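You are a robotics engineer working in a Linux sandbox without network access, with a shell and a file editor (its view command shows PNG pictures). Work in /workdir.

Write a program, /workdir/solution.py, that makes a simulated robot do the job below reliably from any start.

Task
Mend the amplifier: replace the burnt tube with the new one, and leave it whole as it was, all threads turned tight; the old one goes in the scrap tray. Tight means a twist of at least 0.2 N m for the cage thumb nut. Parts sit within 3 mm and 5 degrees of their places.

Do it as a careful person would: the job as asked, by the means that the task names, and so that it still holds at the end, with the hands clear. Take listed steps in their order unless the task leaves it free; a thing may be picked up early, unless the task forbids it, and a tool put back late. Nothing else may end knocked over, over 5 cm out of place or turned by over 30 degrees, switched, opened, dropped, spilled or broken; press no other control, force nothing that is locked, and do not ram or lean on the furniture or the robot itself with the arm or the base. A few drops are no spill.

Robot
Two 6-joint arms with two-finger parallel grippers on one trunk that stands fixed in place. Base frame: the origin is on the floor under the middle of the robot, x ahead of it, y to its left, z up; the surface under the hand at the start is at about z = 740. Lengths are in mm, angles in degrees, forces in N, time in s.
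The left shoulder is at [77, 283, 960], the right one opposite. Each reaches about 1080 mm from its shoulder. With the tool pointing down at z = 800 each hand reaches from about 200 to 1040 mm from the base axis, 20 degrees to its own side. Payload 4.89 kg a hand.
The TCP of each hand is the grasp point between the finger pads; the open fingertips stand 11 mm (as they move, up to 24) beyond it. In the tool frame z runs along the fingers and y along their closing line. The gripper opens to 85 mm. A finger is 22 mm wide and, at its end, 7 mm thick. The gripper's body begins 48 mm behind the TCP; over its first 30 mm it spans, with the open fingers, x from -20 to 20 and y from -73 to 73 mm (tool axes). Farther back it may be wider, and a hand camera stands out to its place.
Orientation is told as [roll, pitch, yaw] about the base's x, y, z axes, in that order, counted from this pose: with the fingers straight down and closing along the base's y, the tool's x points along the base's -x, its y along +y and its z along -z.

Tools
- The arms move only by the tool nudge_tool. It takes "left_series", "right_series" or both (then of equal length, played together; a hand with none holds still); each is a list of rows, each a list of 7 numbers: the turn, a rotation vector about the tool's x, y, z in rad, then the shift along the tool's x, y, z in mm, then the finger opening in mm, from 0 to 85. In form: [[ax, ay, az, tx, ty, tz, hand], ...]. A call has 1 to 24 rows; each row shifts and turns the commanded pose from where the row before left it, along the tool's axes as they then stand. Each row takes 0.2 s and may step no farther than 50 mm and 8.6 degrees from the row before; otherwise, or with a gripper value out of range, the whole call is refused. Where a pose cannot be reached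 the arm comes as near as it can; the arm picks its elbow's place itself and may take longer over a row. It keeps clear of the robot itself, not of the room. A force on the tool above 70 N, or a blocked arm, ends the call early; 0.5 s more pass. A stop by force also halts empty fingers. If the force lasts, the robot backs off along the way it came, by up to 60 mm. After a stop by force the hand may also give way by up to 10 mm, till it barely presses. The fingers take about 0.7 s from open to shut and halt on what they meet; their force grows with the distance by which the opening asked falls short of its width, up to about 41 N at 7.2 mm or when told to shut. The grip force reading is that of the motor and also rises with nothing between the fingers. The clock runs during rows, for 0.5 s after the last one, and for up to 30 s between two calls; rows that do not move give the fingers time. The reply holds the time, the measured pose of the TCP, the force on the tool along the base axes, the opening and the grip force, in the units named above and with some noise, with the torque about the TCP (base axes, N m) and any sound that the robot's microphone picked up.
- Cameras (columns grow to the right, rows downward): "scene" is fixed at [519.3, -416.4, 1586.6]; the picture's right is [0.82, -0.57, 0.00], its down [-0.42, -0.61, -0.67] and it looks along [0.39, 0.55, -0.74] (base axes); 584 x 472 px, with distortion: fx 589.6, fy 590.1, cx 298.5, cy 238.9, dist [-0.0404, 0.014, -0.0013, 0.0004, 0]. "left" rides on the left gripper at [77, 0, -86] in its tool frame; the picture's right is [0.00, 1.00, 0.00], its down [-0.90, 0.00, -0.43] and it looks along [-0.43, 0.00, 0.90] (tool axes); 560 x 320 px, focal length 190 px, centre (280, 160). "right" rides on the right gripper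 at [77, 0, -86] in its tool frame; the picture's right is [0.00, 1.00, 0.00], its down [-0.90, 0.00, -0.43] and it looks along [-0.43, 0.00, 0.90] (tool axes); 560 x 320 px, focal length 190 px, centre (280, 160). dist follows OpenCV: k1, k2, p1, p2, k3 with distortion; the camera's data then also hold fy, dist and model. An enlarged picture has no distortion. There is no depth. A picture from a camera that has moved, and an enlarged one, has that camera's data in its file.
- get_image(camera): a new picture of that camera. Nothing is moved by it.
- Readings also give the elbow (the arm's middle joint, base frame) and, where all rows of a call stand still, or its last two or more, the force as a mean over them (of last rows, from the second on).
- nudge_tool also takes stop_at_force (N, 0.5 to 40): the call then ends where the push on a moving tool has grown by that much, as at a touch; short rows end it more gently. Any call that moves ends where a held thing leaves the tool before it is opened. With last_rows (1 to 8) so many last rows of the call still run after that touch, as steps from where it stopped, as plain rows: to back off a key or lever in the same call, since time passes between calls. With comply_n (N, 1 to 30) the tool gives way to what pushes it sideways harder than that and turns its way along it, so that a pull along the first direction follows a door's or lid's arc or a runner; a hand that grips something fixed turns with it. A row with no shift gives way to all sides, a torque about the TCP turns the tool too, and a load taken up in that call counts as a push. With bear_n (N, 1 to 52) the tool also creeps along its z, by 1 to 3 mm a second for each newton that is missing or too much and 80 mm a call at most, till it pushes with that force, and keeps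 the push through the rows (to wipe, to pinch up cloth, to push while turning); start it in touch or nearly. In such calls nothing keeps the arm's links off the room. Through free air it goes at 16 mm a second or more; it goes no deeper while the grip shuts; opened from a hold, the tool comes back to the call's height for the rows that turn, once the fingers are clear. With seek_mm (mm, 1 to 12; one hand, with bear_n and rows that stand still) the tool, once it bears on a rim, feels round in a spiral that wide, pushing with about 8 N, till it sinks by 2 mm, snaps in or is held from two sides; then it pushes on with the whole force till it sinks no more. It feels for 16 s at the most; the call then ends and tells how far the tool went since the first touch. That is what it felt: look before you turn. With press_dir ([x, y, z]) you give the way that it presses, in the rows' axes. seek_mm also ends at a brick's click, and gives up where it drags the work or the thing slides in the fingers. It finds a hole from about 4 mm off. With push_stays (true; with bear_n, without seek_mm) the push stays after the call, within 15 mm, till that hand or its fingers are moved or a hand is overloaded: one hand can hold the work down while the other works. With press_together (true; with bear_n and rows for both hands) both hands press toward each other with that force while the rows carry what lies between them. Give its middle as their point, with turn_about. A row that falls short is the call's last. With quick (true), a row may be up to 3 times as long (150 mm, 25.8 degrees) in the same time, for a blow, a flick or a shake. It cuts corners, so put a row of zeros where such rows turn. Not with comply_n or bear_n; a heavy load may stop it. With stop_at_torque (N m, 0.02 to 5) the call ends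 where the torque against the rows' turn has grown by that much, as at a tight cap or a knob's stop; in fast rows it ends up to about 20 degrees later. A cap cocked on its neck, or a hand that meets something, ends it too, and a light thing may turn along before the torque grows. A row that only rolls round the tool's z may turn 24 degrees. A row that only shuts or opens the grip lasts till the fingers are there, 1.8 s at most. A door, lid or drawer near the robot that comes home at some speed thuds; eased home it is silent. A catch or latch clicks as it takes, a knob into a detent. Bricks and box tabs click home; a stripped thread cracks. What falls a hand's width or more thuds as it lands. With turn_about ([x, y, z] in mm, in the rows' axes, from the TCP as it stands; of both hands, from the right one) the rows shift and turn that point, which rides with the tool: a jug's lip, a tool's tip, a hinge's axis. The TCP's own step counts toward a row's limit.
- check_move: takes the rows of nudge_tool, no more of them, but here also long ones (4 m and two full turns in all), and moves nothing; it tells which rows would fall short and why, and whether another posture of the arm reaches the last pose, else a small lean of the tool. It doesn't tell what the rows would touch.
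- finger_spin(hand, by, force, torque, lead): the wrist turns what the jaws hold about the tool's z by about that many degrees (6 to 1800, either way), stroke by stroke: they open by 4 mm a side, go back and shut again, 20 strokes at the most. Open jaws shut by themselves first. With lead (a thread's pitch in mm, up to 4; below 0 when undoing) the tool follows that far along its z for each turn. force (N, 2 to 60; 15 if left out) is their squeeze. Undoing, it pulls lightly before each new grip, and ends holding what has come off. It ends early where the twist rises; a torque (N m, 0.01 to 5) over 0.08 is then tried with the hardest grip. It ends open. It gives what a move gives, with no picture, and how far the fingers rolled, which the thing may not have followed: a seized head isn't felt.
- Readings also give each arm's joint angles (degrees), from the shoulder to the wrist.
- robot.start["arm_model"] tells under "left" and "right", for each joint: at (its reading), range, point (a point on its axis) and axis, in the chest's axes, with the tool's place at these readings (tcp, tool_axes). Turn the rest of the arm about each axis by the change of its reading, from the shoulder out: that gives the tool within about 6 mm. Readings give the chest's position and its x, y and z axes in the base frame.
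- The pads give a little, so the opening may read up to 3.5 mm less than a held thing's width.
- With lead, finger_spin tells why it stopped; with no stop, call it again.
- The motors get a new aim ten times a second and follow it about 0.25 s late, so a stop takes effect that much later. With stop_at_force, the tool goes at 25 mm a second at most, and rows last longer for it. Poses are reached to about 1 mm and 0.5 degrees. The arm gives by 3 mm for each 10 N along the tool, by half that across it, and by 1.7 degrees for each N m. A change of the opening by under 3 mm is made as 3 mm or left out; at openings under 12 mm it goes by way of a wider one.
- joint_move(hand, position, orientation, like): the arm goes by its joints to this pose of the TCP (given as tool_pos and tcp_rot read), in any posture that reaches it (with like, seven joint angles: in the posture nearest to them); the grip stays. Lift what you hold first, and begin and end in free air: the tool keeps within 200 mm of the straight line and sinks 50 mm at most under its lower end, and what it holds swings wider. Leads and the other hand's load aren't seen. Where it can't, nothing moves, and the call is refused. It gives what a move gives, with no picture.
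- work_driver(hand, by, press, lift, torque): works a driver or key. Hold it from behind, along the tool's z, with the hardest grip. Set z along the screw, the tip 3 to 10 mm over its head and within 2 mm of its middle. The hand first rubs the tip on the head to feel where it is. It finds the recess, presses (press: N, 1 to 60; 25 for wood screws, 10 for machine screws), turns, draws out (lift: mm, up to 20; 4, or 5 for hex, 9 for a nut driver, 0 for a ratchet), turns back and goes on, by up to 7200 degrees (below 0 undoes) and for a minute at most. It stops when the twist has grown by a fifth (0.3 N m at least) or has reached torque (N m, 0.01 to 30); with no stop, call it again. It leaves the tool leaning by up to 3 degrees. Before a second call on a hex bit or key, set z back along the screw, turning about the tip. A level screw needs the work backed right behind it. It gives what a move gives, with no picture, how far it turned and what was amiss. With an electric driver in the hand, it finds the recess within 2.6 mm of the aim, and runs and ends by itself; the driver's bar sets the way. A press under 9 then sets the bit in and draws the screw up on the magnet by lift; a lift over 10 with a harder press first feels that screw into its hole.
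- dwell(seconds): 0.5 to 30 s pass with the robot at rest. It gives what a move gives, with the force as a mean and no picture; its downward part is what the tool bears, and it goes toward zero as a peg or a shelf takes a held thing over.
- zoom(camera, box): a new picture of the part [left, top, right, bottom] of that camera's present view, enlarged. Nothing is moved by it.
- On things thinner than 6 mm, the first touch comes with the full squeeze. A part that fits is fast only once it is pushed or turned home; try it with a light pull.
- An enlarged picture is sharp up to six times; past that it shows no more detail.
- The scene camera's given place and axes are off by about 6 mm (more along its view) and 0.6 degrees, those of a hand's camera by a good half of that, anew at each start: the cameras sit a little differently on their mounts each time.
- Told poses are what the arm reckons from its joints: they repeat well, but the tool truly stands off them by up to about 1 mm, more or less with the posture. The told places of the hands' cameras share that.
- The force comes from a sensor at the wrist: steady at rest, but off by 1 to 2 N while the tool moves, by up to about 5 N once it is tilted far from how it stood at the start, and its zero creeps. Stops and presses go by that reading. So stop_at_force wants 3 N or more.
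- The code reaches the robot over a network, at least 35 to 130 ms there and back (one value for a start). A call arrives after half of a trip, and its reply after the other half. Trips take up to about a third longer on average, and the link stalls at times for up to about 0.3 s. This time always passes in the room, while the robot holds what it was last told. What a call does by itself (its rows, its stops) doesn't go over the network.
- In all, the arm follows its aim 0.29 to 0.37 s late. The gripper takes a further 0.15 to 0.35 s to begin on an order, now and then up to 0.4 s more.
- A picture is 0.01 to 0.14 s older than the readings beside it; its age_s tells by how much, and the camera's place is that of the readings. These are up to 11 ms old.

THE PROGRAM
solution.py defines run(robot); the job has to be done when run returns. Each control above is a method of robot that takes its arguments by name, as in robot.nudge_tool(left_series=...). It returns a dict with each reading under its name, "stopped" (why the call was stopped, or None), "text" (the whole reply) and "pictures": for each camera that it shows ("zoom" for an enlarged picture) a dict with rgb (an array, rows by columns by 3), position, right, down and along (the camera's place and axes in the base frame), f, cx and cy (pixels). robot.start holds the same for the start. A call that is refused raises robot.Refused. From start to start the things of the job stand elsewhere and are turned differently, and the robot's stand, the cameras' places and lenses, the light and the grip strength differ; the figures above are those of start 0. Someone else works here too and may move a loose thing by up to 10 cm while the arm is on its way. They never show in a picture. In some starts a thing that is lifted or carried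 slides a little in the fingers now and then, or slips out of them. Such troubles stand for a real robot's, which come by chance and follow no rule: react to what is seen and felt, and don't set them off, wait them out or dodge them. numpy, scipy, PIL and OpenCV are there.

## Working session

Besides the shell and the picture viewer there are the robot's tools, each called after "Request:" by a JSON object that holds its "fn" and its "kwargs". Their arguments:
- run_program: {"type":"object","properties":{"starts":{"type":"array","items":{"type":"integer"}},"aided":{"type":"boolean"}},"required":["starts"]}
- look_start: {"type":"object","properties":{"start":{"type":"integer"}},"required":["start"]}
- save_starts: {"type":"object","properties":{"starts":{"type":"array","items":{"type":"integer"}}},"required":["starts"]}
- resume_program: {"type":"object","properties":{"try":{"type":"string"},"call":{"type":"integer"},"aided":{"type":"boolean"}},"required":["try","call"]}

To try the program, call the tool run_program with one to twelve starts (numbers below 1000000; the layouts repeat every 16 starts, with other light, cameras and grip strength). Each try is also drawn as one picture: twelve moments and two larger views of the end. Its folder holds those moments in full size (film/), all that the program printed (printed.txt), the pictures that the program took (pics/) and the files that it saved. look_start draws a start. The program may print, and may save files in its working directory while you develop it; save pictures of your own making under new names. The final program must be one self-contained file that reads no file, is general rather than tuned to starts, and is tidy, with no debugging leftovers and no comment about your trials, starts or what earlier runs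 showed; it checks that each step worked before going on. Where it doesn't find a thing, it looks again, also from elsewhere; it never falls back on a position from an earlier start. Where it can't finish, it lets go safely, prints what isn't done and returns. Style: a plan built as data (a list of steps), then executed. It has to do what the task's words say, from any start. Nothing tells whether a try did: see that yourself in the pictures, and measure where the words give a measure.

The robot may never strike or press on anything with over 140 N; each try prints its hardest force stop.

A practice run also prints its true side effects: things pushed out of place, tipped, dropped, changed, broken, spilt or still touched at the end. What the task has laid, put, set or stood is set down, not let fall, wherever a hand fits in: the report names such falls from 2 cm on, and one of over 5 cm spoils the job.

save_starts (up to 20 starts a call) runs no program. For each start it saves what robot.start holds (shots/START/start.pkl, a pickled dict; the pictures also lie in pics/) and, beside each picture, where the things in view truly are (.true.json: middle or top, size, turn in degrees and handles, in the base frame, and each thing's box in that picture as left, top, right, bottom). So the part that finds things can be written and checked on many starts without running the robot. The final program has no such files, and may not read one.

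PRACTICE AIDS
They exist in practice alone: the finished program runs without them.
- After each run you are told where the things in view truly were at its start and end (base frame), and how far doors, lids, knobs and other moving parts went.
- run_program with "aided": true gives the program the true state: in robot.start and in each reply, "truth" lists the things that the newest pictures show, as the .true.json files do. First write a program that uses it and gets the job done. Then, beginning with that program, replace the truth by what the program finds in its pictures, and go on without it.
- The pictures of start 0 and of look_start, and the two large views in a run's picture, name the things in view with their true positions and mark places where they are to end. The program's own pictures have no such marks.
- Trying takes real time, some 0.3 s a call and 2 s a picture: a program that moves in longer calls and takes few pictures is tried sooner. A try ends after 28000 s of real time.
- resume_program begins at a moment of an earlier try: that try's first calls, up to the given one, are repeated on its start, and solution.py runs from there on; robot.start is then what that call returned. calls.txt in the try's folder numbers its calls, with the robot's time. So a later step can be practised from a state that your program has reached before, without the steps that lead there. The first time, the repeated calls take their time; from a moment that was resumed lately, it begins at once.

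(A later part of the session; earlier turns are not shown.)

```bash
sub('f_steps.py','Thing("nut", NUT).measure(','NUT.measure(')
sub('f_steps.py','''    bench.place_amplifier(spot_nuts(arm))
''','''    for name in ("left nut", "right nut", "cage", "can", "burnt tube"):
        bench.things[name].fitted = True
    bench.place_amplifier(spot_nuts(arm))
''')
sub('f_steps.py','''    for name in ("left nut", "right nut", "cage", "can", "burnt tube"):
        bench.things[name].fitted = True
    bench.place_amplifier(spot_nuts(arm))
''','''    bench.place_amplifier(spot_nuts(arm))
    for name in ("left nut", "right nut", "cage", "can", "burnt tube"):
        bench.mark_fitted(bench.things[name])
''')
cut('f_steps.py','def undo_nut',None,'''def next_stroke(bench, arm, angle, height, pushes):
    """Takes a fresh grip on the nut, nearer to its axis by the forces felt in the last stroke."""
    centre = arm.aim[0][:2] + 0.1 * np.mean(pushes, axis=0)[:2]
    arm.regrip(NUT.width + NUT.margin, angle, np.array([*centre, height]))
    bench.check_hold(arm)


def undo_nut(bench, name):
    nut = bench.things[name]
    if not nut.fitted:
        return
    arm = bench.grip_fitted(nut, stroke_middle(bench.left, nut.home) - STROKE / 2)
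    bottom, lead = arm.aim[0][2], THREAD_PITCH * STROKE / 360
    for stroke in range(1, 16):
        push = arm.read("force")
        if arm.spin(-STROKE):
            raise Trouble(f"the {name} does not turn")
        pushes = push, arm.read("force")
        if stroke * lead > THREAD_LENGTH:
            arm.shift(4 * UP, 2)
            if pushes[1][2] - arm.read("force")[2] < 2.5:
                bench.lift_off(arm)
                return bench.park(arm)
        next_stroke(bench, arm, STROKE, bottom + min(stroke * lead, THREAD_LENGTH), pushes)
    raise Trouble(f"the {name} does not come off")


def take_off(bench, name):
    thing = bench.things[name]
    if thing.fitted:
        arm = bench.grip_fitted(thing)
        bench.lift_off(arm)
        bench.park(arm)


def scrap_burnt_tube(bench):
    arm, tube, tray = bench.use(bench.right), bench.things["burnt tube"], bench.things["tray"]
    for _ in range(2):
        bench.find(arm, tray)
        bench.find(arm, tube)
        if bench.scrapped(tube):
            return
        bench.pick_anyhow(arm, tube)
        if not bench.set_down(arm, tray.middle + (4 + tube.kind.rise - TRAY.rise) * UP):
            raise Trouble("something is in the way in the tray")
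    raise Trouble("the burnt tube is not in the tray")


def fetch_new_tube(bench):
    bench.fetch(bench.things["new tube"])


def plug_in_new_tube(bench):
    arm, tube = bench.use(bench.left), bench.things["new tube"]
    bench.find(arm, tube, yaw=tube.heading, lean=-25)
    axes = attitude(tube.heading, -45)
    bench.pick(arm, tube, [(0, slanted_grip(tube.middle - 4.5 * toward(tube.heading), axes), axes)])
    arm.snapped = False
    slack = bench.feel_in(arm, tube.home, attitude(bench.heading, 45), 20, 7.0, 1.4, 2.5)
    bench.press_home(arm, bench.at(0, 0, bench.TUBE_TOP), slack)


def put_on_can(bench):
    arm, can = bench.use(bench.left), bench.things["can"]
    bench.pick_upright(arm, can)
    arm.snapped = False
    slack = bench.feel_in(arm, can.home, attitude(bench.heading + 90), 68, 8.5, 1.6, 1.2)
    bench.press_home(arm, can.home, slack)


def follow_amplifier(bench):
    """The chassis stands loose; the can shows how far the work has shifted it."""
    arm, can = bench.use(bench.left), bench.things["can"]
    bench.aim_camera(arm, can.home, 17, CAN.distance)
    fit = CAN.measure(arm.zoom(ring(can.home, 30)), can.home, 12)
    if fit is None:
        raise Trouble("the can is not to be seen on its socket")
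    if apart(fit[0], can.home) > 1:
        bench.place_amplifier([bench.things[name].home + fit[0] - can.home
                               for name in ("left nut", "right nut")])


def put_on_cage(bench):
    arm, cage = bench.use(bench.left), bench.things["cage"]
    bench.pick_upright(arm, cage)
    bench.feel_in(arm, cage.home, attitude(bench.heading + 90), 99, 13.5, 1.5, 1.5)
    bench.mark_fitted(cage)
    bench.release(arm)


def screw_on_nut(bench, name):
    arm, nut = bench.use(bench.left), bench.things[name]
    undo_nut(bench, name)    # where an attempt has left it jammed
    bench.pick_upright(arm, nut)
    first = stroke_middle(arm, nut.home) + STROKE / 2
    bench.feel_in(arm, nut.home + THREAD_LENGTH * UP, attitude(first), 18, 6.7, 1.1, 1.2)
    bench.mark_fitted(nut)
    bottom = nut.home[2] + fingertip_reach(NUT.width) - NUT.depths[0]
    centre = arm.pose[0] + arm.pose[1] @ arm.hold.middle
    arm.regrip(NUT.width + NUT.margin, 0, np.array([*centre[:2], bottom + THREAD_LENGTH]))
    depth, twist = 0.0, 0.0
    for _ in range(20):
        push, step = arm.read("force"), 23.5 if depth < THREAD_LENGTH - 1.5 else 8.0
        if arm.spin(STROKE, step, stop_at_torque=0.12):
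            for _ in range(10):
                twist = max(twist, arm.read("ft_torque")[2])
                if twist < TIGHT:
                    arm.spin(1.0)
        swept = first - angles_of(arm.aim[1])[2]
        depth += THREAD_PITCH * swept / 360
        if twist >= TIGHT:
            break
        next_stroke(bench, arm, -swept, bottom + max(THREAD_LENGTH - depth, 0), (push, arm.read("force")))
    if twist < TIGHT_ENOUGH or depth < THREAD_LENGTH - 1:
        raise Trouble(f"the {name} does not come tight on the cage")
    bench.release(arm)


def withdraw(bench):
    for arm in (bench.left, bench.right):
        bench.rest(arm)


PLAN = [
    ("measure the amplifier", measure_amplifier),
    ("find the tray and the new tube", survey_supplies),
    ("undo the left nut", undo_nut, "left nut"),
    ("undo the right nut", undo_nut, "right nut"),
    ("take off the cage", take_off, "cage"),
    ("take off the screening can", take_off, "can"),
    ("pull the burnt tube", take_off, "burnt tube"),
    ("lay the burnt tube in the scrap tray", scrap_burnt_tube),
    ("fetch the new tube", fetch_new_tube),
    ("plug in the new tube", plug_in_new_tube),
    ("put on the screening can", put_on_can),
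    ("check the can and the amplifier's place", follow_amplifier),
    ("put on the cage", put_on_cage),
    ("tighten the left nut", screw_on_nut, "left nut"),
    ("tighten the right nut", screw_on_nut, "right nut"),
    ("withdraw the hands", withdraw),
]
ATTEMPTS = 8


def carry_out(robot, bench, what, action, *arguments):
    """Tries one step a few times and tells whether it got done."""
    for bench.setbacks in range(ATTEMPTS):
        try:
            if action is not withdraw:
                bench.gather()
            action(bench, *arguments)
            return True
        except (Trouble, robot.Refused) as trouble:
            print(f"{what}: {trouble}")
            bench.let_go()
    return False


def run(robot):
    bench = Bench(robot)
    for number, step in enumerate(PLAN):
        if not carry_out(robot, bench, *step):
            print("Not done:", "; ".join(what for what, *_ in PLAN[number:]))
            carry_out(robot, bench, *PLAN[-1])
            return
    print("The amplifier is mended.")
''')
sub('c_arm.py','''        count = int(np.ceil(abs(angle) / step))
''','''        count = max(1, int(np.ceil(abs(angle) / step)))
''')
E
cat > /tmp/t.py <<'E'
import sys; sys.path.insert(0,'/workdir/dev')
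from rep import *
np.set_printoptions(suppress=True,precision=2,linewidth=200)
m=src()
for s,l in logs('016').items():
    step=None; T=[]; turns={}
    for e in l:
        if e['t']=='step': step=e['what']
        if e['t']=='call' and 'pos' in e and step.startswith('tight'):
            if 'stop_at_torque' in e['args']:
                turns.setdefault(step[12:13],[]).append((round(e['rot'][2]),bool(e['stopped'])))
    print(s,{k:(len(v),[a for a,b in v if b]) for k,v in turns.items()})
E=[e for s,l in logs('016').items() for e in l if e['t']=='measure' and 'nut' in e['name'] and e['out']]
for tint in ((1,0,-0.5),(1,0,-1.0),(1,0,-1.3)):
    d=[];miss=0
    for e in E:
        f=m.fit_disc(view(m,e['view']),e['guess'],12.6,3.8,tint,e['reach'])
        if f is None: miss+=1
        else: d.append([*(f[0]-e['out'][0])[:2],f[1]-e['raw'][1]])
    d=np.array(d); print(tint,len(E),miss,d.mean(0),d.std(0),np.abs(d).max(0))
E
python3 /tmp/t.py
```

```text
1 {'l': (9, [79]), 'r': (10, [62, 136])}
2 {}
3 {'l': (9, [88]), 'r': (9, [78])}
6 {'l': (9, [86]), 'r': (9, [76])}
8 {'l': (9, [91]), 'r': (9, [74])}
9 {'l': (9, [86]), 'r': (10, [80, 130])}
10 {'l': (10, [81, 142]), 'r': (9, [67])}
11 {'l': (10, [81, 145]), 'r': (9, [77])}
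12 {'l': (10, [58, 139])}
13 {'l': (9, [84]), 'r': (9, [76])}
14 {}
15 {'l': (10, [82, 136]), 'r': (9, [76])}
(1, 0, -0.5) 178 0 [0. 0. 0.] [0. 0. 0.] [0. 0. 0.]
(1, 0, -1.0) 178 14 [-0.11 -0.03  0.05] [0.87 0.08 0.13] [11.09  0.32  1.13]
(1, 0, -1.3) 178 14 [-0.33 -0.14  0.06] [1.38 0.89 0.17] [10.71 11.23  1.21]
```

```bash
cd /workdir; ls; ls dev src runs | head -80; wc -l src/*.py dev/*.py; cat dev/build.sh
```

```text
__pycache__
dev
pics
runs
shots
solution.py
src
src_v1
start0
dev:
base.py
build.sh
e1.py
e2.py
e3.py
e4.py
e5.py
e6.py
e7.py
e8.py
e9.py
ed.py
lg.py
mk.sh
mont.py
plan_test.py
r.sh
reach.py
rep.py
shim.py
t.py

runs:
002_start0
003_start0
004_start0
005_start0
006_start0
007_start0
008_start1
008_start10
008_start11
008_start12
008_start2
008_start3
008_start4
008_start5
008_start6
008_start7
008_start8
008_start9
009_start0
010_start0
011_start0
012_start0
012_start12
012_start3
012_start9
013_start0
014_start0
014_start12
014_start3
014_start9
015_start0
015_start4
015_start5
015_start7
016_start1
016_start10
016_start11
016_start12
016_start13
016_start14
016_start15
016_start2
016_start3
016_start6
016_start8
016_start9

src:
a_head.py
b_vision.py
c_arm.py
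d_things.py
e_bench.py
f_steps.py
  124 src/a_head.py
  139 src/b_vision.py
  196 src/c_arm.py
  109 src/d_things.py
  543 src/e_bench.py
  227 src/f_steps.py
  101 dev/base.py
   21 dev/e1.py
   37 dev/e2.py
   27 dev/e3.py
   30 dev/e4.py
   20 dev/e5.py
   48 dev/e6.py
   42 dev/e7.py
   37 dev/e8.py
   28 dev/e9.py
    8 dev/ed.py
   17 dev/lg.py
   10 dev/mont.py
   24 dev/plan_test.py
    9 dev/reach.py
   28 dev/rep.py
   60 dev/shim.py
    8 dev/t.py
 1893 total
#!/bin/bash
# build.sh final | dev [stop step]
cd /workdir; cat src/[a-f]_*.py > solution.py
if [ "$1" = dev ]; then cat dev/shim.py >> solution.py; [ -n "$2" ] && echo "STOP_AT = '$2'" >> solution.py; fi
python3 -m py_compile solution.py && wc -l solution.py
```

```bash
cd /workdir; cat src/a_head.py src/b_vision.py
```

```text
"""Mend the tube amplifier.

The left hand undoes the two thumb nuts, lifts off cage and screening can, pulls the burnt
tube, plugs in the new one and puts everything back. The right hand brings the burnt tube to
the scrap tray and the new one to a clear spot on the table, where the hands pass tubes on.

Lengths are in mm, angles in degrees, forces in N, places in the robot's base frame.
"""
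import itertools
from dataclasses import dataclass

import cv2
import numpy as np
from scipy import ndimage, optimize
from scipy.spatial.transform import Rotation

UP = np.array([0.0, 0.0, 1.0])
FINGERS_DOWN = np.diag([-1.0, 1.0, -1.0])
TABLE_HEIGHT = 740.0


class Trouble(Exception):
    """A step did not work out."""


class NoRoom(Trouble):
    """A hand cannot get to where it is wanted."""


# ---------------------------------------------------------------------------- geometry

def turned(roll=0.0, pitch=0.0, yaw=0.0):
    return Rotation.from_euler("xyz", [roll, pitch, yaw], degrees=True).as_matrix()


def attitude(yaw, lean=0.0, roll=0.0):
    """Tool axes. A positive lean points the fingers toward yaw and lowers the camera."""
    return turned(yaw=yaw) @ turned(roll=roll) @ turned(pitch=-lean) @ FINGERS_DOWN


def angles_of(axes):
    return Rotation.from_matrix(axes @ FINGERS_DOWN).as_euler("xyz", degrees=True)


def toward(heading):
    return np.array([np.cos(np.radians(heading)), np.sin(np.radians(heading)), 0.0])


def wrapped(angle, period=360.0):
    return (angle + period / 2) % period - period / 2


def apart(a, b):
    """Horizontal distance."""
    return float(np.hypot(a[0] - b[0], a[1] - b[1]))


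def between(start, end, count):
    """Poses from start (left out) to end. The yaw never passes behind, where the wrist ends."""
    first, last = angles_of(start[1]), angles_of(end[1])
    return [(start[0] + share * (end[0] - start[0]),
             turned(*(first + share * (last - first))) @ FINGERS_DOWN)
            for share in np.arange(1, count + 1) / count]


def steps_between(start, end, step):
    swing = np.linalg.norm(angles_of(end[1]) - angles_of(start[1]))
    return int(max(1, np.ceil(np.linalg.norm(end[0] - start[0]) / step), np.ceil(swing / 7.5)))


@dataclass
class Block:
    """An upright box with rounded corners that reaches down to the table."""
    top: np.ndarray
    heading: float
    half: tuple
    rounding: float = 0.0

    def beside(self, points):
        """Horizontal distance of points from the outline, negative inside."""
        local = np.abs((points - self.top) @ turned(yaw=self.heading)[:, :2]) - self.half
        ahead, left = local[..., 0], local[..., 1]
        outside = np.hypot(np.maximum(ahead, 0), np.maximum(left, 0))
        return outside + np.minimum(np.maximum(ahead, left), 0) - self.rounding

    def distance(self, points):
        side, above = self.beside(points), points[..., 2] - self.top[2]
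        outside = np.hypot(np.maximum(side, 0), np.maximum(above, 0))
        return outside + np.minimum(np.maximum(side, above), 0)

    def points(self, height, spacing=20.0):
        """Points over the faces of the top part, so many mm high."""
        half = np.add(self.half, self.rounding)
        local = box_points((*-half, -height), (*half, 0), spacing)
        return self.top + local @ turned(yaw=self.heading).T


def box_points(low, high, spacing):
    """Points over the faces of a box."""
    ticks = [np.linspace(a, b, int(np.ceil(abs(b - a) / spacing)) + 1) for a, b in zip(low, high)]
    points = np.stack(np.meshgrid(*ticks), -1).reshape(-1, 3)
    return points[(np.isclose(points, low) | np.isclose(points, high)).any(1)]


def fingertip_reach(opening):
    return float(np.interp(opening, [26, 48, 85], [23.8, 20.5, 11.0]))


def hand_boxes(opening):
    """Boxes round fingers, gripper body and camera, in tool axes: (low, high, point spacing)."""
    tip, gap = fingertip_reach(opening), opening / 2
    finger = [((-11, gap, tip - 8), (11, gap + 7.5, tip), 7.5),
              ((-11, gap, tip - 38), (11, gap + 13, tip - 12), 11),
              ((-14, gap, -32), (14, min(gap + 26, 73), tip - 42), 15),
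              ((-18, gap, -48), (18, min(gap + 42, 73), -34), 18)]
    mirrored = [((a[0], -b[1], a[2]), (b[0], -a[1], b[2]), spacing) for a, b, spacing in finger]
    return finger + mirrored + [((-20, -73, -78), (20, 73, -48), 20),
                                ((-42, -66, -200), (42, 66, -80), 30),
                                ((42, -20, -112), (97, 20, -70), 20)]


def ring(middle, radius):
    return middle + radius * np.array([toward(angle) for angle in range(0, 360, 30)])


# ---------------------------------------------------------------------------- pictures

class View:
    """A hand camera's picture.

    mount is the camera's shift and turn off its told place, gains its white balance.
    """

    def __init__(self, picture, tool_axes, mount, gains):
        self.picture, self.tool_axes, self.gains = picture, tool_axes, gains
        self.hidden = np.zeros(np.shape(picture["rgb"])[:2], np.uint8)
        told = np.column_stack([picture["right"], picture["down"], picture["along"]])
        self.position = np.asarray(picture["position"]) + tool_axes @ mount[:3]
        self.axes = Rotation.from_rotvec(tool_axes @ np.radians(mount[3:])).as_matrix() @ told

    def project(self, points):
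        local = (points - self.position) @ self.axes
        flat = local[..., :2] / np.maximum(local[..., 2:], 1.0)
        return flat * self.picture["f"] + [self.picture["cx"], self.picture["cy"]]

    def hide(self, points):
        """Leaves out the part of the picture that a body with these points covers."""
        points = points[(points - self.position) @ self.axes[:, 2] > 10]
        if len(points):
            cv2.fillConvexPoly(self.hidden, cv2.convexHull(np.int32(self.project(points))), 1)

    def colours(self, points):
        """The colours seen at a two-dimensional array of points; zero where nothing is seen."""
        pixels = (self.project(points) - 0.5).astype(np.float32)
        rgb = (np.float32(self.picture["rgb"]) + 1) * (1 - self.hidden)[..., None]
        return cv2.remap(rgb, pixels, None, cv2.INTER_LINEAR) * np.float32(self.gains)

    def plan(self, middle, half, grain):
        """A square of level points about middle, and the colours seen there."""
        ticks = np.arange(-round(half / grain), round(half / grain) + 1) * grain
        x, y = np.meshgrid(ticks, ticks, indexing="ij")
        points = middle + np.dstack([x, y, 0 * x])
        return points, self.colours(points)


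def ramp(value, low, high):
    return np.clip((value - low) / (high - low), 0, 1)


def shade(name, colours, grain):
    """How much each point of a plan has the named look, from 0 to 1."""
    seen = colours[..., 0] > 0
    if name == "line":
        light = np.log(ndimage.gaussian_filter(colours[..., 0], 0.15 / grain) + 12)
        width = 2 * int(0.8 / grain) + 1
        return ramp(light - ndimage.grey_opening(light, width), 0.04, 0.35) * seen
    red, green, blue = np.log(cv2.GaussianBlur(colours, (0, 0), 0.8) + 6).transpose(2, 0, 1)
    warmth, greenness = red - blue, green - (red + blue) / 2
    if name == "yellow":
        return ramp(warmth, 0.6, 0.9) * ramp(greenness, 0.05, 0.2)
    if name == "red":
        return ramp(red - green, 0.5, 0.9)
    if name == "brass":
        bright = ramp(colours[..., 0], 100, 160) * ramp(warmth, 0.15, 0.3)
        return (0.6 * bright + 0.4 * ramp(warmth, 0.55, 0.8)) * ramp(red - green, 0.7, 0.5)
    if name == "green":
        return ramp(green - red, 0.1, 0.3)
    if name == "wood":
        return ramp(warmth, 0.1, 0.22) * ramp(warmth, 0.8, 0.6) * ramp(greenness, 0.22, 0.14)
    usual = np.percentile(green[seen], 70) if seen.any() else 0.0
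    if name == "black":
        return ramp(usual - green, 0.5, 1.1) * seen
    return ramp(np.abs(warmth - 0.04), 0.27, 0.15) * ramp(np.abs(greenness), 0.19, 0.1) * seen


def fit_disc(view, guess, radius, hole, tint, reach):
    """The middle of a level disc within reach of guess and its radius as seen, or None.

    tint weighs red, green and blue so that the disc is brighter than what lies around it.
    """
    grain = 0.4
    points, colours = view.plan(guess, reach + radius + 4, grain)
    ticks = np.arange(-round((radius + 4) / grain), round((radius + 4) / grain) + 1) * grain
    out = np.hypot(*np.meshgrid(ticks, ticks))
    template = ((out > hole) & (out < radius)).astype(np.float32)
    likeness = cv2.matchTemplate(colours @ np.float32(tint), template, cv2.TM_CCOEFF_NORMED)
    row, column = np.unravel_index(likeness.argmax(), likeness.shape)
    if likeness.max() < 0.45:
        return None
    middle = points[row + len(ticks) // 2, column + len(ticks) // 2]
    spokes = np.array([toward(angle) for angle in range(0, 360, 5)])
    for band in (3.0, 1.2):
        radii = radius + np.arange(-band, band, 0.05)
        profiles = view.colours(middle + spokes[:, None] * radii[:, None]) @ np.float32(tint)
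        edges = radii[ndimage.gaussian_filter1d(profiles, 5, order=1, mode="nearest").argmin(1)]
        fit = optimize.least_squares(lambda c: spokes[:, :2] @ c[:2] + c[2] - edges,
                                     [0, 0, radius], loss="cauchy", f_scale=0.2)
        middle, radius = middle + [*fit.x[:2], 0], fit.x[2]
    return (middle, radius) if np.mean(np.abs(fit.fun) < 0.5) > 0.55 else None


def fit_pattern(view, guess, pattern, reach, grain):
    """Middle, heading and score of the best match of a pattern within reach of guess.

    A pattern lists strips (shade, weight, from, to, inner, outer): from and to lie along the
    thing, inner and outer to both sides of its axis.
    """
    size = max(np.hypot(max(-start, end), outer) for _, _, start, end, _, outer in pattern)
    points, colours = view.plan(guess, reach + size + 2 * grain, grain)
    shades = {name: shade(name, colours, grain).astype(np.float32) for name, *_ in pattern}
    ticks = np.arange(-round(size / grain), round(size / grain) + 1) * grain
    x, y = np.meshgrid(ticks, ticks, indexing="ij")

    def best_at(heading):
        cos, sin, _ = toward(heading)
        along, across = cos * x + sin * y, np.abs(cos * y - sin * x)
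        kernels = dict.fromkeys(shades, 0.0)
        for name, weight, start, end, inner, outer in pattern:
            depth = np.minimum(np.minimum(along - start, end - along), outer - across)
            strip = ramp(np.minimum(depth, across - inner) if inner else depth, -grain / 2, grain / 2)
            kernels[name] = kernels[name] + weight * strip / strip.sum()
        scores = sum(cv2.matchTemplate(shades[name], np.float32(kernel), cv2.TM_CCORR)
                     for name, kernel in kernels.items())
        row, column = np.unravel_index(scores.argmax(), scores.shape)
        return points[row + len(ticks) // 2, column + len(ticks) // 2], heading, float(scores.max())

    best = max((best_at(heading) for heading in range(-180, 180, 6)), key=lambda fit: fit[2])
    for step in (2.0, 0.5):
        best = max((best_at(best[1] + k * step) for k in range(-2, 3)), key=lambda fit: fit[2])
    return best


def spots(view, middle, half, name, size):
    """Places within half of middle where a patch of that shade and size shows, best first."""
    grain = 1.5
    points, colours = view.plan(middle, half, grain)
    seen = ndimage.minimum_filter(colours[..., 0], 5) > 0
    look = shade(name, colours, grain) * seen
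    blur = size / grain / 3
    blob = ndimage.gaussian_filter(look, blur) - ndimage.gaussian_filter(look, 2.5 * blur)
    peaks = (blob == ndimage.maximum_filter(blob, int(size / grain) | 1)) & (blob > 0.06)
    return list(points[peaks][np.argsort(-blob[peaks])])
```

```bash
cd /workdir; cat src/c_arm.py src/d_things.py
```

```text
# ---------------------------------------------------------------------------- one arm

class Arm:
    """Moves one arm, feels with it and looks through its camera."""

    CAMERA = np.array([77.0, 0.0, -86.0])
    JOINTS = [0, 1, 3, 4, 5, 6]

    def __init__(self, robot, hand):
        self.robot, self.hand, self.reading = robot, hand, robot.start
        self.aim, self.opening = self.pose, 85.0
        self.hold, self.dropped, self.snapped = None, False, False
        self.mount, self.gains = np.zeros(6), np.ones(3)
        self.first_picture, self.first_axes = robot.start["pictures"][hand], self.pose[1]
        model = robot.start["arm_model"][hand]
        chest, origin = np.array(robot.start["chest axes"]).T, robot.start["chest position"]
        self.rest, self.limits = (np.array(model[key])[self.JOINTS] for key in ("at", "range"))
        self.hinges = np.array(model["point"])[self.JOINTS] @ chest.T + origin
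        self.spindles = np.array(model["axis"])[self.JOINTS] @ chest.T
        self.rest_pose = (chest @ model["tcp"] + origin, chest @ np.array(model["tool_axes"]).T)

    def read(self, name):
        return np.asarray(self.reading[f"{self.hand}_{name}"], float)

    @property
    def pose(self):
        return self.read("tool_pos"), turned(*self.read("tcp_rot")) @ FINGERS_DOWN

    def joints_for(self, position, axes, bend=16.0):
        """Joint angles for a pose, or None where the elbow would be bent by less than bend."""
        joints, before = self.rest.copy(), np.inf
        joints[5] = np.clip(joints[5] + angles_of(axes)[2], -170, 170)
        for _ in range(40):
            turn, shift, hinges, spindles = np.eye(3), np.zeros(3), [], []
            for hinge, spindle, angle in zip(self.hinges, self.spindles, joints - self.rest):
                hinges.append(turn @ hinge + shift)
                spindles.append(turn @ spindle)
                own = cv2.Rodrigues(spindle * np.radians(angle))[0]
                turn, shift = turn @ own, shift + turn @ (hinge - own @ hinge)
            tool = turn @ self.rest_pose[0] + shift
            twist = cv2.Rodrigues(axes @ (turn @ self.rest_pose[1]).T)[0].ravel()
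            error = np.r_[position - tool, 300 * twist]
            miss = np.linalg.norm(error)
            if miss < 0.5:
                room = np.minimum(joints - self.limits[:, 0], self.limits[:, 1] - joints)
                return joints if room.min() > 3 and joints[2] > bend else None
            if miss > 0.98 * before:
                break
            before = miss
            slope = np.hstack([np.cross(spindles, tool - np.array(hinges)), 300 * np.array(spindles)])
            step = np.degrees(np.linalg.solve(slope @ slope.T + 30 * np.eye(6), slope @ error))
            joints = np.clip(joints + step * min(1, 20 / np.abs(step).max()), *self.limits.T)
        return None

    def reaches(self, position, axes, headroom=0.0):
        return abs(angles_of(axes)[2]) < 165 and all(
            self.joints_for(position + lift * UP, axes) is not None for lift in {headroom, 0.0})

    def play(self, rows, **stops):
        """Runs rows of nudge_tool and tells whether they were stopped."""
        for first in range(0, len(rows), 24):
            series = [[float(value) for value in row] for row in rows[first:first + 24]]
            self.reading = self.robot.nudge_tool(**{f"{self.hand}_series": series}, **stops)
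            self.snapped |= any(line.startswith("heard") and "snap" in line
                                for line in self.reading["text"].split("\n"))
            self.dropped |= "left the tool" in (self.reading["stopped"] or "")
            if self.reading["stopped"] or "out of reach" in self.reading["text"]:
                self.aim = self.pose
                return True
        return False

    def still(self):
        return [0] * 6 + [self.opening]

    def rows_to(self, poses, step):
        """Rows that lead through the poses in straight lines."""
        rows = []
        for goal in poses:
            for position, axes in between(self.aim, goal, steps_between(self.aim, goal, step)):
                here, own = self.aim
                rows.append([*Rotation.from_matrix(own.T @ axes).as_rotvec(),
                             *(own.T @ (position - here)), self.opening])
                self.aim = position, axes
        return rows

    def follow(self, poses, step=40.0):
        return self.play(self.rows_to(poses, step) + [self.still()])

    def shift(self, by, step=40.0):
        return self.follow([(self.aim[0] + by, self.aim[1])], step)

    def settle(self, position, axes):
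        """Goes to a pose in free air and takes out an error that is left."""
        if np.linalg.norm(self.aim[0] - position) > 0.01:
            self.follow([(position, axes)])
        error = self.pose[0] - position
        if np.linalg.norm(error[:2]) > 1.2:
            self.aim = position + 0.6 * error, axes
            self.follow([(position, axes)])

    def feel(self, position, force=4.0):
        """Goes slowly toward a place and tells whether it touched something on the way."""
        return self.play(self.rows_to([(position, self.aim[1])], 4.0), stop_at_force=force)

    def push_down(self, slack):
        """Pushes harder and harder, giving way to the sides, and tells whether something snapped in."""
        start = self.pose[0][2]
        while not self.snapped and start - self.aim[0][2] < 36 and start - self.pose[0][2] < 9:
            push = self.read("force") - slack
            if push[2] > 48 or self.shift(push * [0.08, 0.08, 0] - 3 * UP, 1.5):
                break
        self.shift((self.pose[0][2] - self.aim[0][2]) * UP)
        return self.snapped

    def grip(self, opening):
        self.opening = min(opening, 85.0)
        self.play([self.still()])

    def rolling(self, angle, step):
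        """Rows that roll the wrist, clockwise as seen from behind."""
        count = max(1, int(np.ceil(abs(angle) / step)))
        self.aim = self.aim[0], self.aim[1] @ turned(yaw=angle)
        return [[0, 0, np.radians(angle / count), 0, 0, 0, self.opening]] * count

    def spin(self, angle, step=23.5, **stops):
        return self.play(self.rolling(angle, step), **stops)

    def regrip(self, opening, angle, position):
        """Opens, rolls the wrist back, moves to that place and shuts again."""
        self.opening = opening
        rows = [self.still(), *self.rolling(angle, 23.5), *self.rows_to([(position, self.aim[1])], 40)]
        self.opening = 0.0
        self.play(rows + [self.still()])

    def points(self, opening):
        """The outside of the hand and of what it holds, in tool axes."""
        parts = [box_points(*box) for box in hand_boxes(self.hold.width if self.hold else opening)]
        return np.vstack(parts + ([self.hold.points] if self.hold else []))

    def view(self, picture):
        return View(picture, self.pose[1], self.mount, self.gains)

    def preview(self, position, axes):
        """The geometry of a picture taken from that pose."""
        change = axes @ self.first_axes.T
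        camera = {key: change @ self.first_picture[key] for key in ("right", "down", "along")}
        camera["position"] = position + axes @ self.CAMERA
        return View({**self.first_picture, **camera}, axes, self.mount, self.gains)

    def sees(self, position, axes, points):
        """Whether the points would show from that pose, above or between the open fingers."""
        column, row = self.preview(position, axes).project(points).T
        aside = np.abs(column - self.first_picture["cx"])
        return bool(np.all((row > 2) & (aside < 270) & (row < np.where(aside < 50, 280, 185))))

    def look(self):
        """A whole picture, with the hand itself left out."""
        view = self.view(self.robot.get_image(camera=self.hand)["pictures"][self.hand])
        position, axes = self.pose
        for low, high, spacing in hand_boxes(self.opening)[:-1]:
            corners = box_points(np.subtract(low, 6), np.add(high, 6), spacing)
            view.hide(position + corners @ axes.T)
        return view

    def zoom(self, points):
        """An enlarged picture that takes in the points."""
        pixels = self.preview(*self.pose).project(points)
        size = np.array(np.shape(self.first_picture["rgb"])[1::-1], float)
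        span = size * np.clip((np.ptp(pixels, axis=0) / size).max(), 1 / 6, 0.9)
        corner = np.clip((pixels.min(0) + pixels.max(0) - span) / 2, 0, size - span)
        box = [float(edge) for edge in (*corner, *(corner + span))]
        return self.view(self.robot.zoom(camera=self.hand, box=box)["pictures"]["zoom"])

    def balance(self, wood):
        """Sets the camera's white balance by the bare table round that place."""
        colours = self.view(self.first_picture).plan(wood, 90, 3)[1].reshape(-1, 3) / self.gains
        self.gains = np.array([155, 134, 106]) / np.median(colours[colours[:, 0] > 0], axis=0)

    def calibrate(self, sightings, marks):
        """Fits the camera's mount and fixed marks to (mark's number, view, place seen)."""
        pixels = [view.project(seen) for _, view, seen in sightings]

        def misses(guess):
            errors = [guess[:3] / 4.0, guess[3:6] / 0.5, (guess[8::3] - marks[:, 2]) / 5.0]
            for (number, view, seen), pixel in zip(sightings, pixels):
                trial = View(view.picture, view.tool_axes, guess[:6], self.gains)
                scale = np.linalg.norm(seen - view.position) / view.picture["f"] / 0.3
                errors.append((trial.project(guess[6:].reshape(-1, 3)[number]) - pixel) * scale)
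            return np.concatenate(errors)

        fit = optimize.least_squares(misses, np.r_[self.mount, marks.ravel()], loss="soft_l1",
                                     f_scale=2.0)
        self.mount = fit.x[:6]
        return fit.x[6:].reshape(-1, 3)



# ---------------------------------------------------------------------------- the things

@dataclass(frozen=True)
class Kind:
    """Size and looks of a thing in one way of resting on a level surface."""
    half: tuple              # half length and half width, less the rounding
    rounding: float
    height: float
    rise: float              # height of the point called its middle
    shade: str
    distance: float          # from which the camera measures it
    disc: tuple = None       # radius, hole and tint of a round top face, or else
    pattern: tuple = None    # its strips for fit_pattern
    least: float = 0.5       # the score that the pattern has to reach
    depths: tuple = ()       # how far past its middle the fingertips may reach, best first
    margin: float = 12.0     # how much wider than the thing the fingers open
    pull: float = 12.0       # the force allowed for taking it out of the amplifier
    places: tuple = ()       # where it is parked, (ahead, left) in the amplifier's frame
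    rolls: bool = False      # it lies on its round side
    righting: tuple = None   # of a fallen thing: its upright axes, as a turn of its own

    @property
    def radius(self):
        return float(np.hypot(*self.half)) + self.rounding

    @property
    def width(self):
        return 2 * (self.half[1] + self.rounding)

    @property
    def length(self):
        return 2 * (self.half[0] + self.rounding)

    def measure(self, view, guess, reach):
        """The middle and heading of such a thing as the view shows it near guess, or None."""
        if self.disc:
            fit = fit_disc(view, guess, *self.disc, reach)
            return (fit[0], 0.0) if fit and abs(fit[1] / self.disc[0] - 1) < 0.13 else None
        grain = float(np.clip(self.radius / 100, 0.3, 0.8))
        middle, heading, score = fit_pattern(view, guess, self.pattern, reach, grain)
        return (middle, heading) if score > self.least else None


def outline(name, length, width, band):
    """The pattern of a plain rectangle of one shade."""
    end, side, corner = length / 2, width / 2, 2 * band
    return ((name, 0.5, corner - end, end - corner, side - band, side),
            (name, -0.5, corner - end, end - corner, side, side + band),
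            (name, 0.25, -end, band - end, 0, side - corner),
            (name, -0.25, -end - band, -end, 0, side - corner),
            (name, 0.25, end - band, end, 0, side - corner),
            (name, -0.25, end, end + band, 0, side - corner))


LYING = dict(depths=(7, 5, 3), margin=8, rolls=True,
             places=((-210, -140), (-210, -40), (-210, -240), (-270, -90), (-270, -190)))
CAGE_PLACES = ((-175, 230), (-250, 230), (-175, 350))

STAND = Kind((0, 0), 20, 12, 12, "wood", 150, disc=(19.8, 6.5, (1, 0, -0.5)))
TRAY = Kind((57, 37), 8, 28, 28, "yellow", 200, pattern=outline("yellow", 130, 90, 5), least=0.45)
NUT = Kind((0, 0), 13, 13, 13, "brass", 140, disc=(12.6, 3.8, (1, 0, -1.0)), depths=(10.4, 8, 6),
           places=((-25, 200), (-25, 290), (55, 320), (55, 210)))
NUT_ON_EDGE = Kind((6.5, 12.5), 0, 25, 12.5, "brass", 140, pattern=outline("brass", 13, 25, 2),
                   least=0.35, righting=(0, 90, 0), **LYING)
CAN = Kind((0, 0), 14, 62, 62, "red", 140, disc=(13.8, -1, (1, -1, 0)), depths=(27.5, 20, 12),
           margin=14, pull=40, places=((-135, 40), (-220, 40), (50, 245), (50, 330)))
CAN_LYING = Kind((31, 14), 0, 28, 14, "red", 140, pattern=outline("red", 64, 28, 3),
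                 righting=(0, 90, 0), **LYING)
CAGE = Kind((90, 26), 0, 73, 73, "black", 170, pattern=outline("black", 179, 51.5, 4),
            depths=(24.5, 18, 12), margin=24, places=CAGE_PLACES)
CAGE_ON_SIDE = Kind((90, 36.5), 0, 52, 52, "black", 170, pattern=outline("black", 179, 73, 4),
                    depths=(15, 11), places=CAGE_PLACES, righting=(-90, 0, 0))
NEW_TUBE = Kind((18.5, 3), 8, 22, 11, "grey", 150, least=0.55, pull=40, **LYING, pattern=(
    ("line", 0.25, -11.1, -9.9, 0, 8), ("line", 0.25, 9.9, 11.1, 0, 8),          # mica rings
    ("line", -0.5, -9, 9, 0, 8), ("grey", 0.3, -9, 9, 0, 5),                     # plate
    ("line", 0.2, -26, -13, 0, 6), ("grey", -0.2, -26, -13, 6.5, 11),            # pins
    ("grey", 0.3, 14, 23, 0, 8), ("grey", -0.3, -20, 24, 12, 15)))               # dome, around
BURNT_TUBE = Kind((18.5, 3), 8, 22, 11, "black", 150, pull=40, **LYING, pattern=(
    ("black", 0.8, -18, 13, 0, 10.5), ("black", -0.5, -18, 13, 11.5, 15),        # sooted glass
    ("black", -0.3, 14.5, 22, 0, 8), ("grey", 0.2, 14.5, 23, 0, 8),              # white top
    ("line", 0.3, -27, -21.5, 0, 6)))                                            # pins


class Thing:
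    """What is known of one thing. The first of its postures is the one to work with."""

    def __init__(self, name, *postures):
        self.name, self.postures, self.kind = name, postures, postures[0]
        self.middle, self.heading = None, 0.0
        self.home = None        # its middle when fitted in the amplifier
        self.fitted = False
        self.astray = False     # it fell or sits badly, and has to be brought back first

    def block(self):
        kind = self.kind
        top = self.middle + (kind.height - kind.rise) * UP
        return Block(top, self.heading, kind.half, kind.rounding)


@dataclass
class Hold:
    """How a thing sits in the hand, in tool axes."""
    thing: Thing
    width: float
    middle: np.ndarray
    axes: np.ndarray
    points: np.ndarray
```

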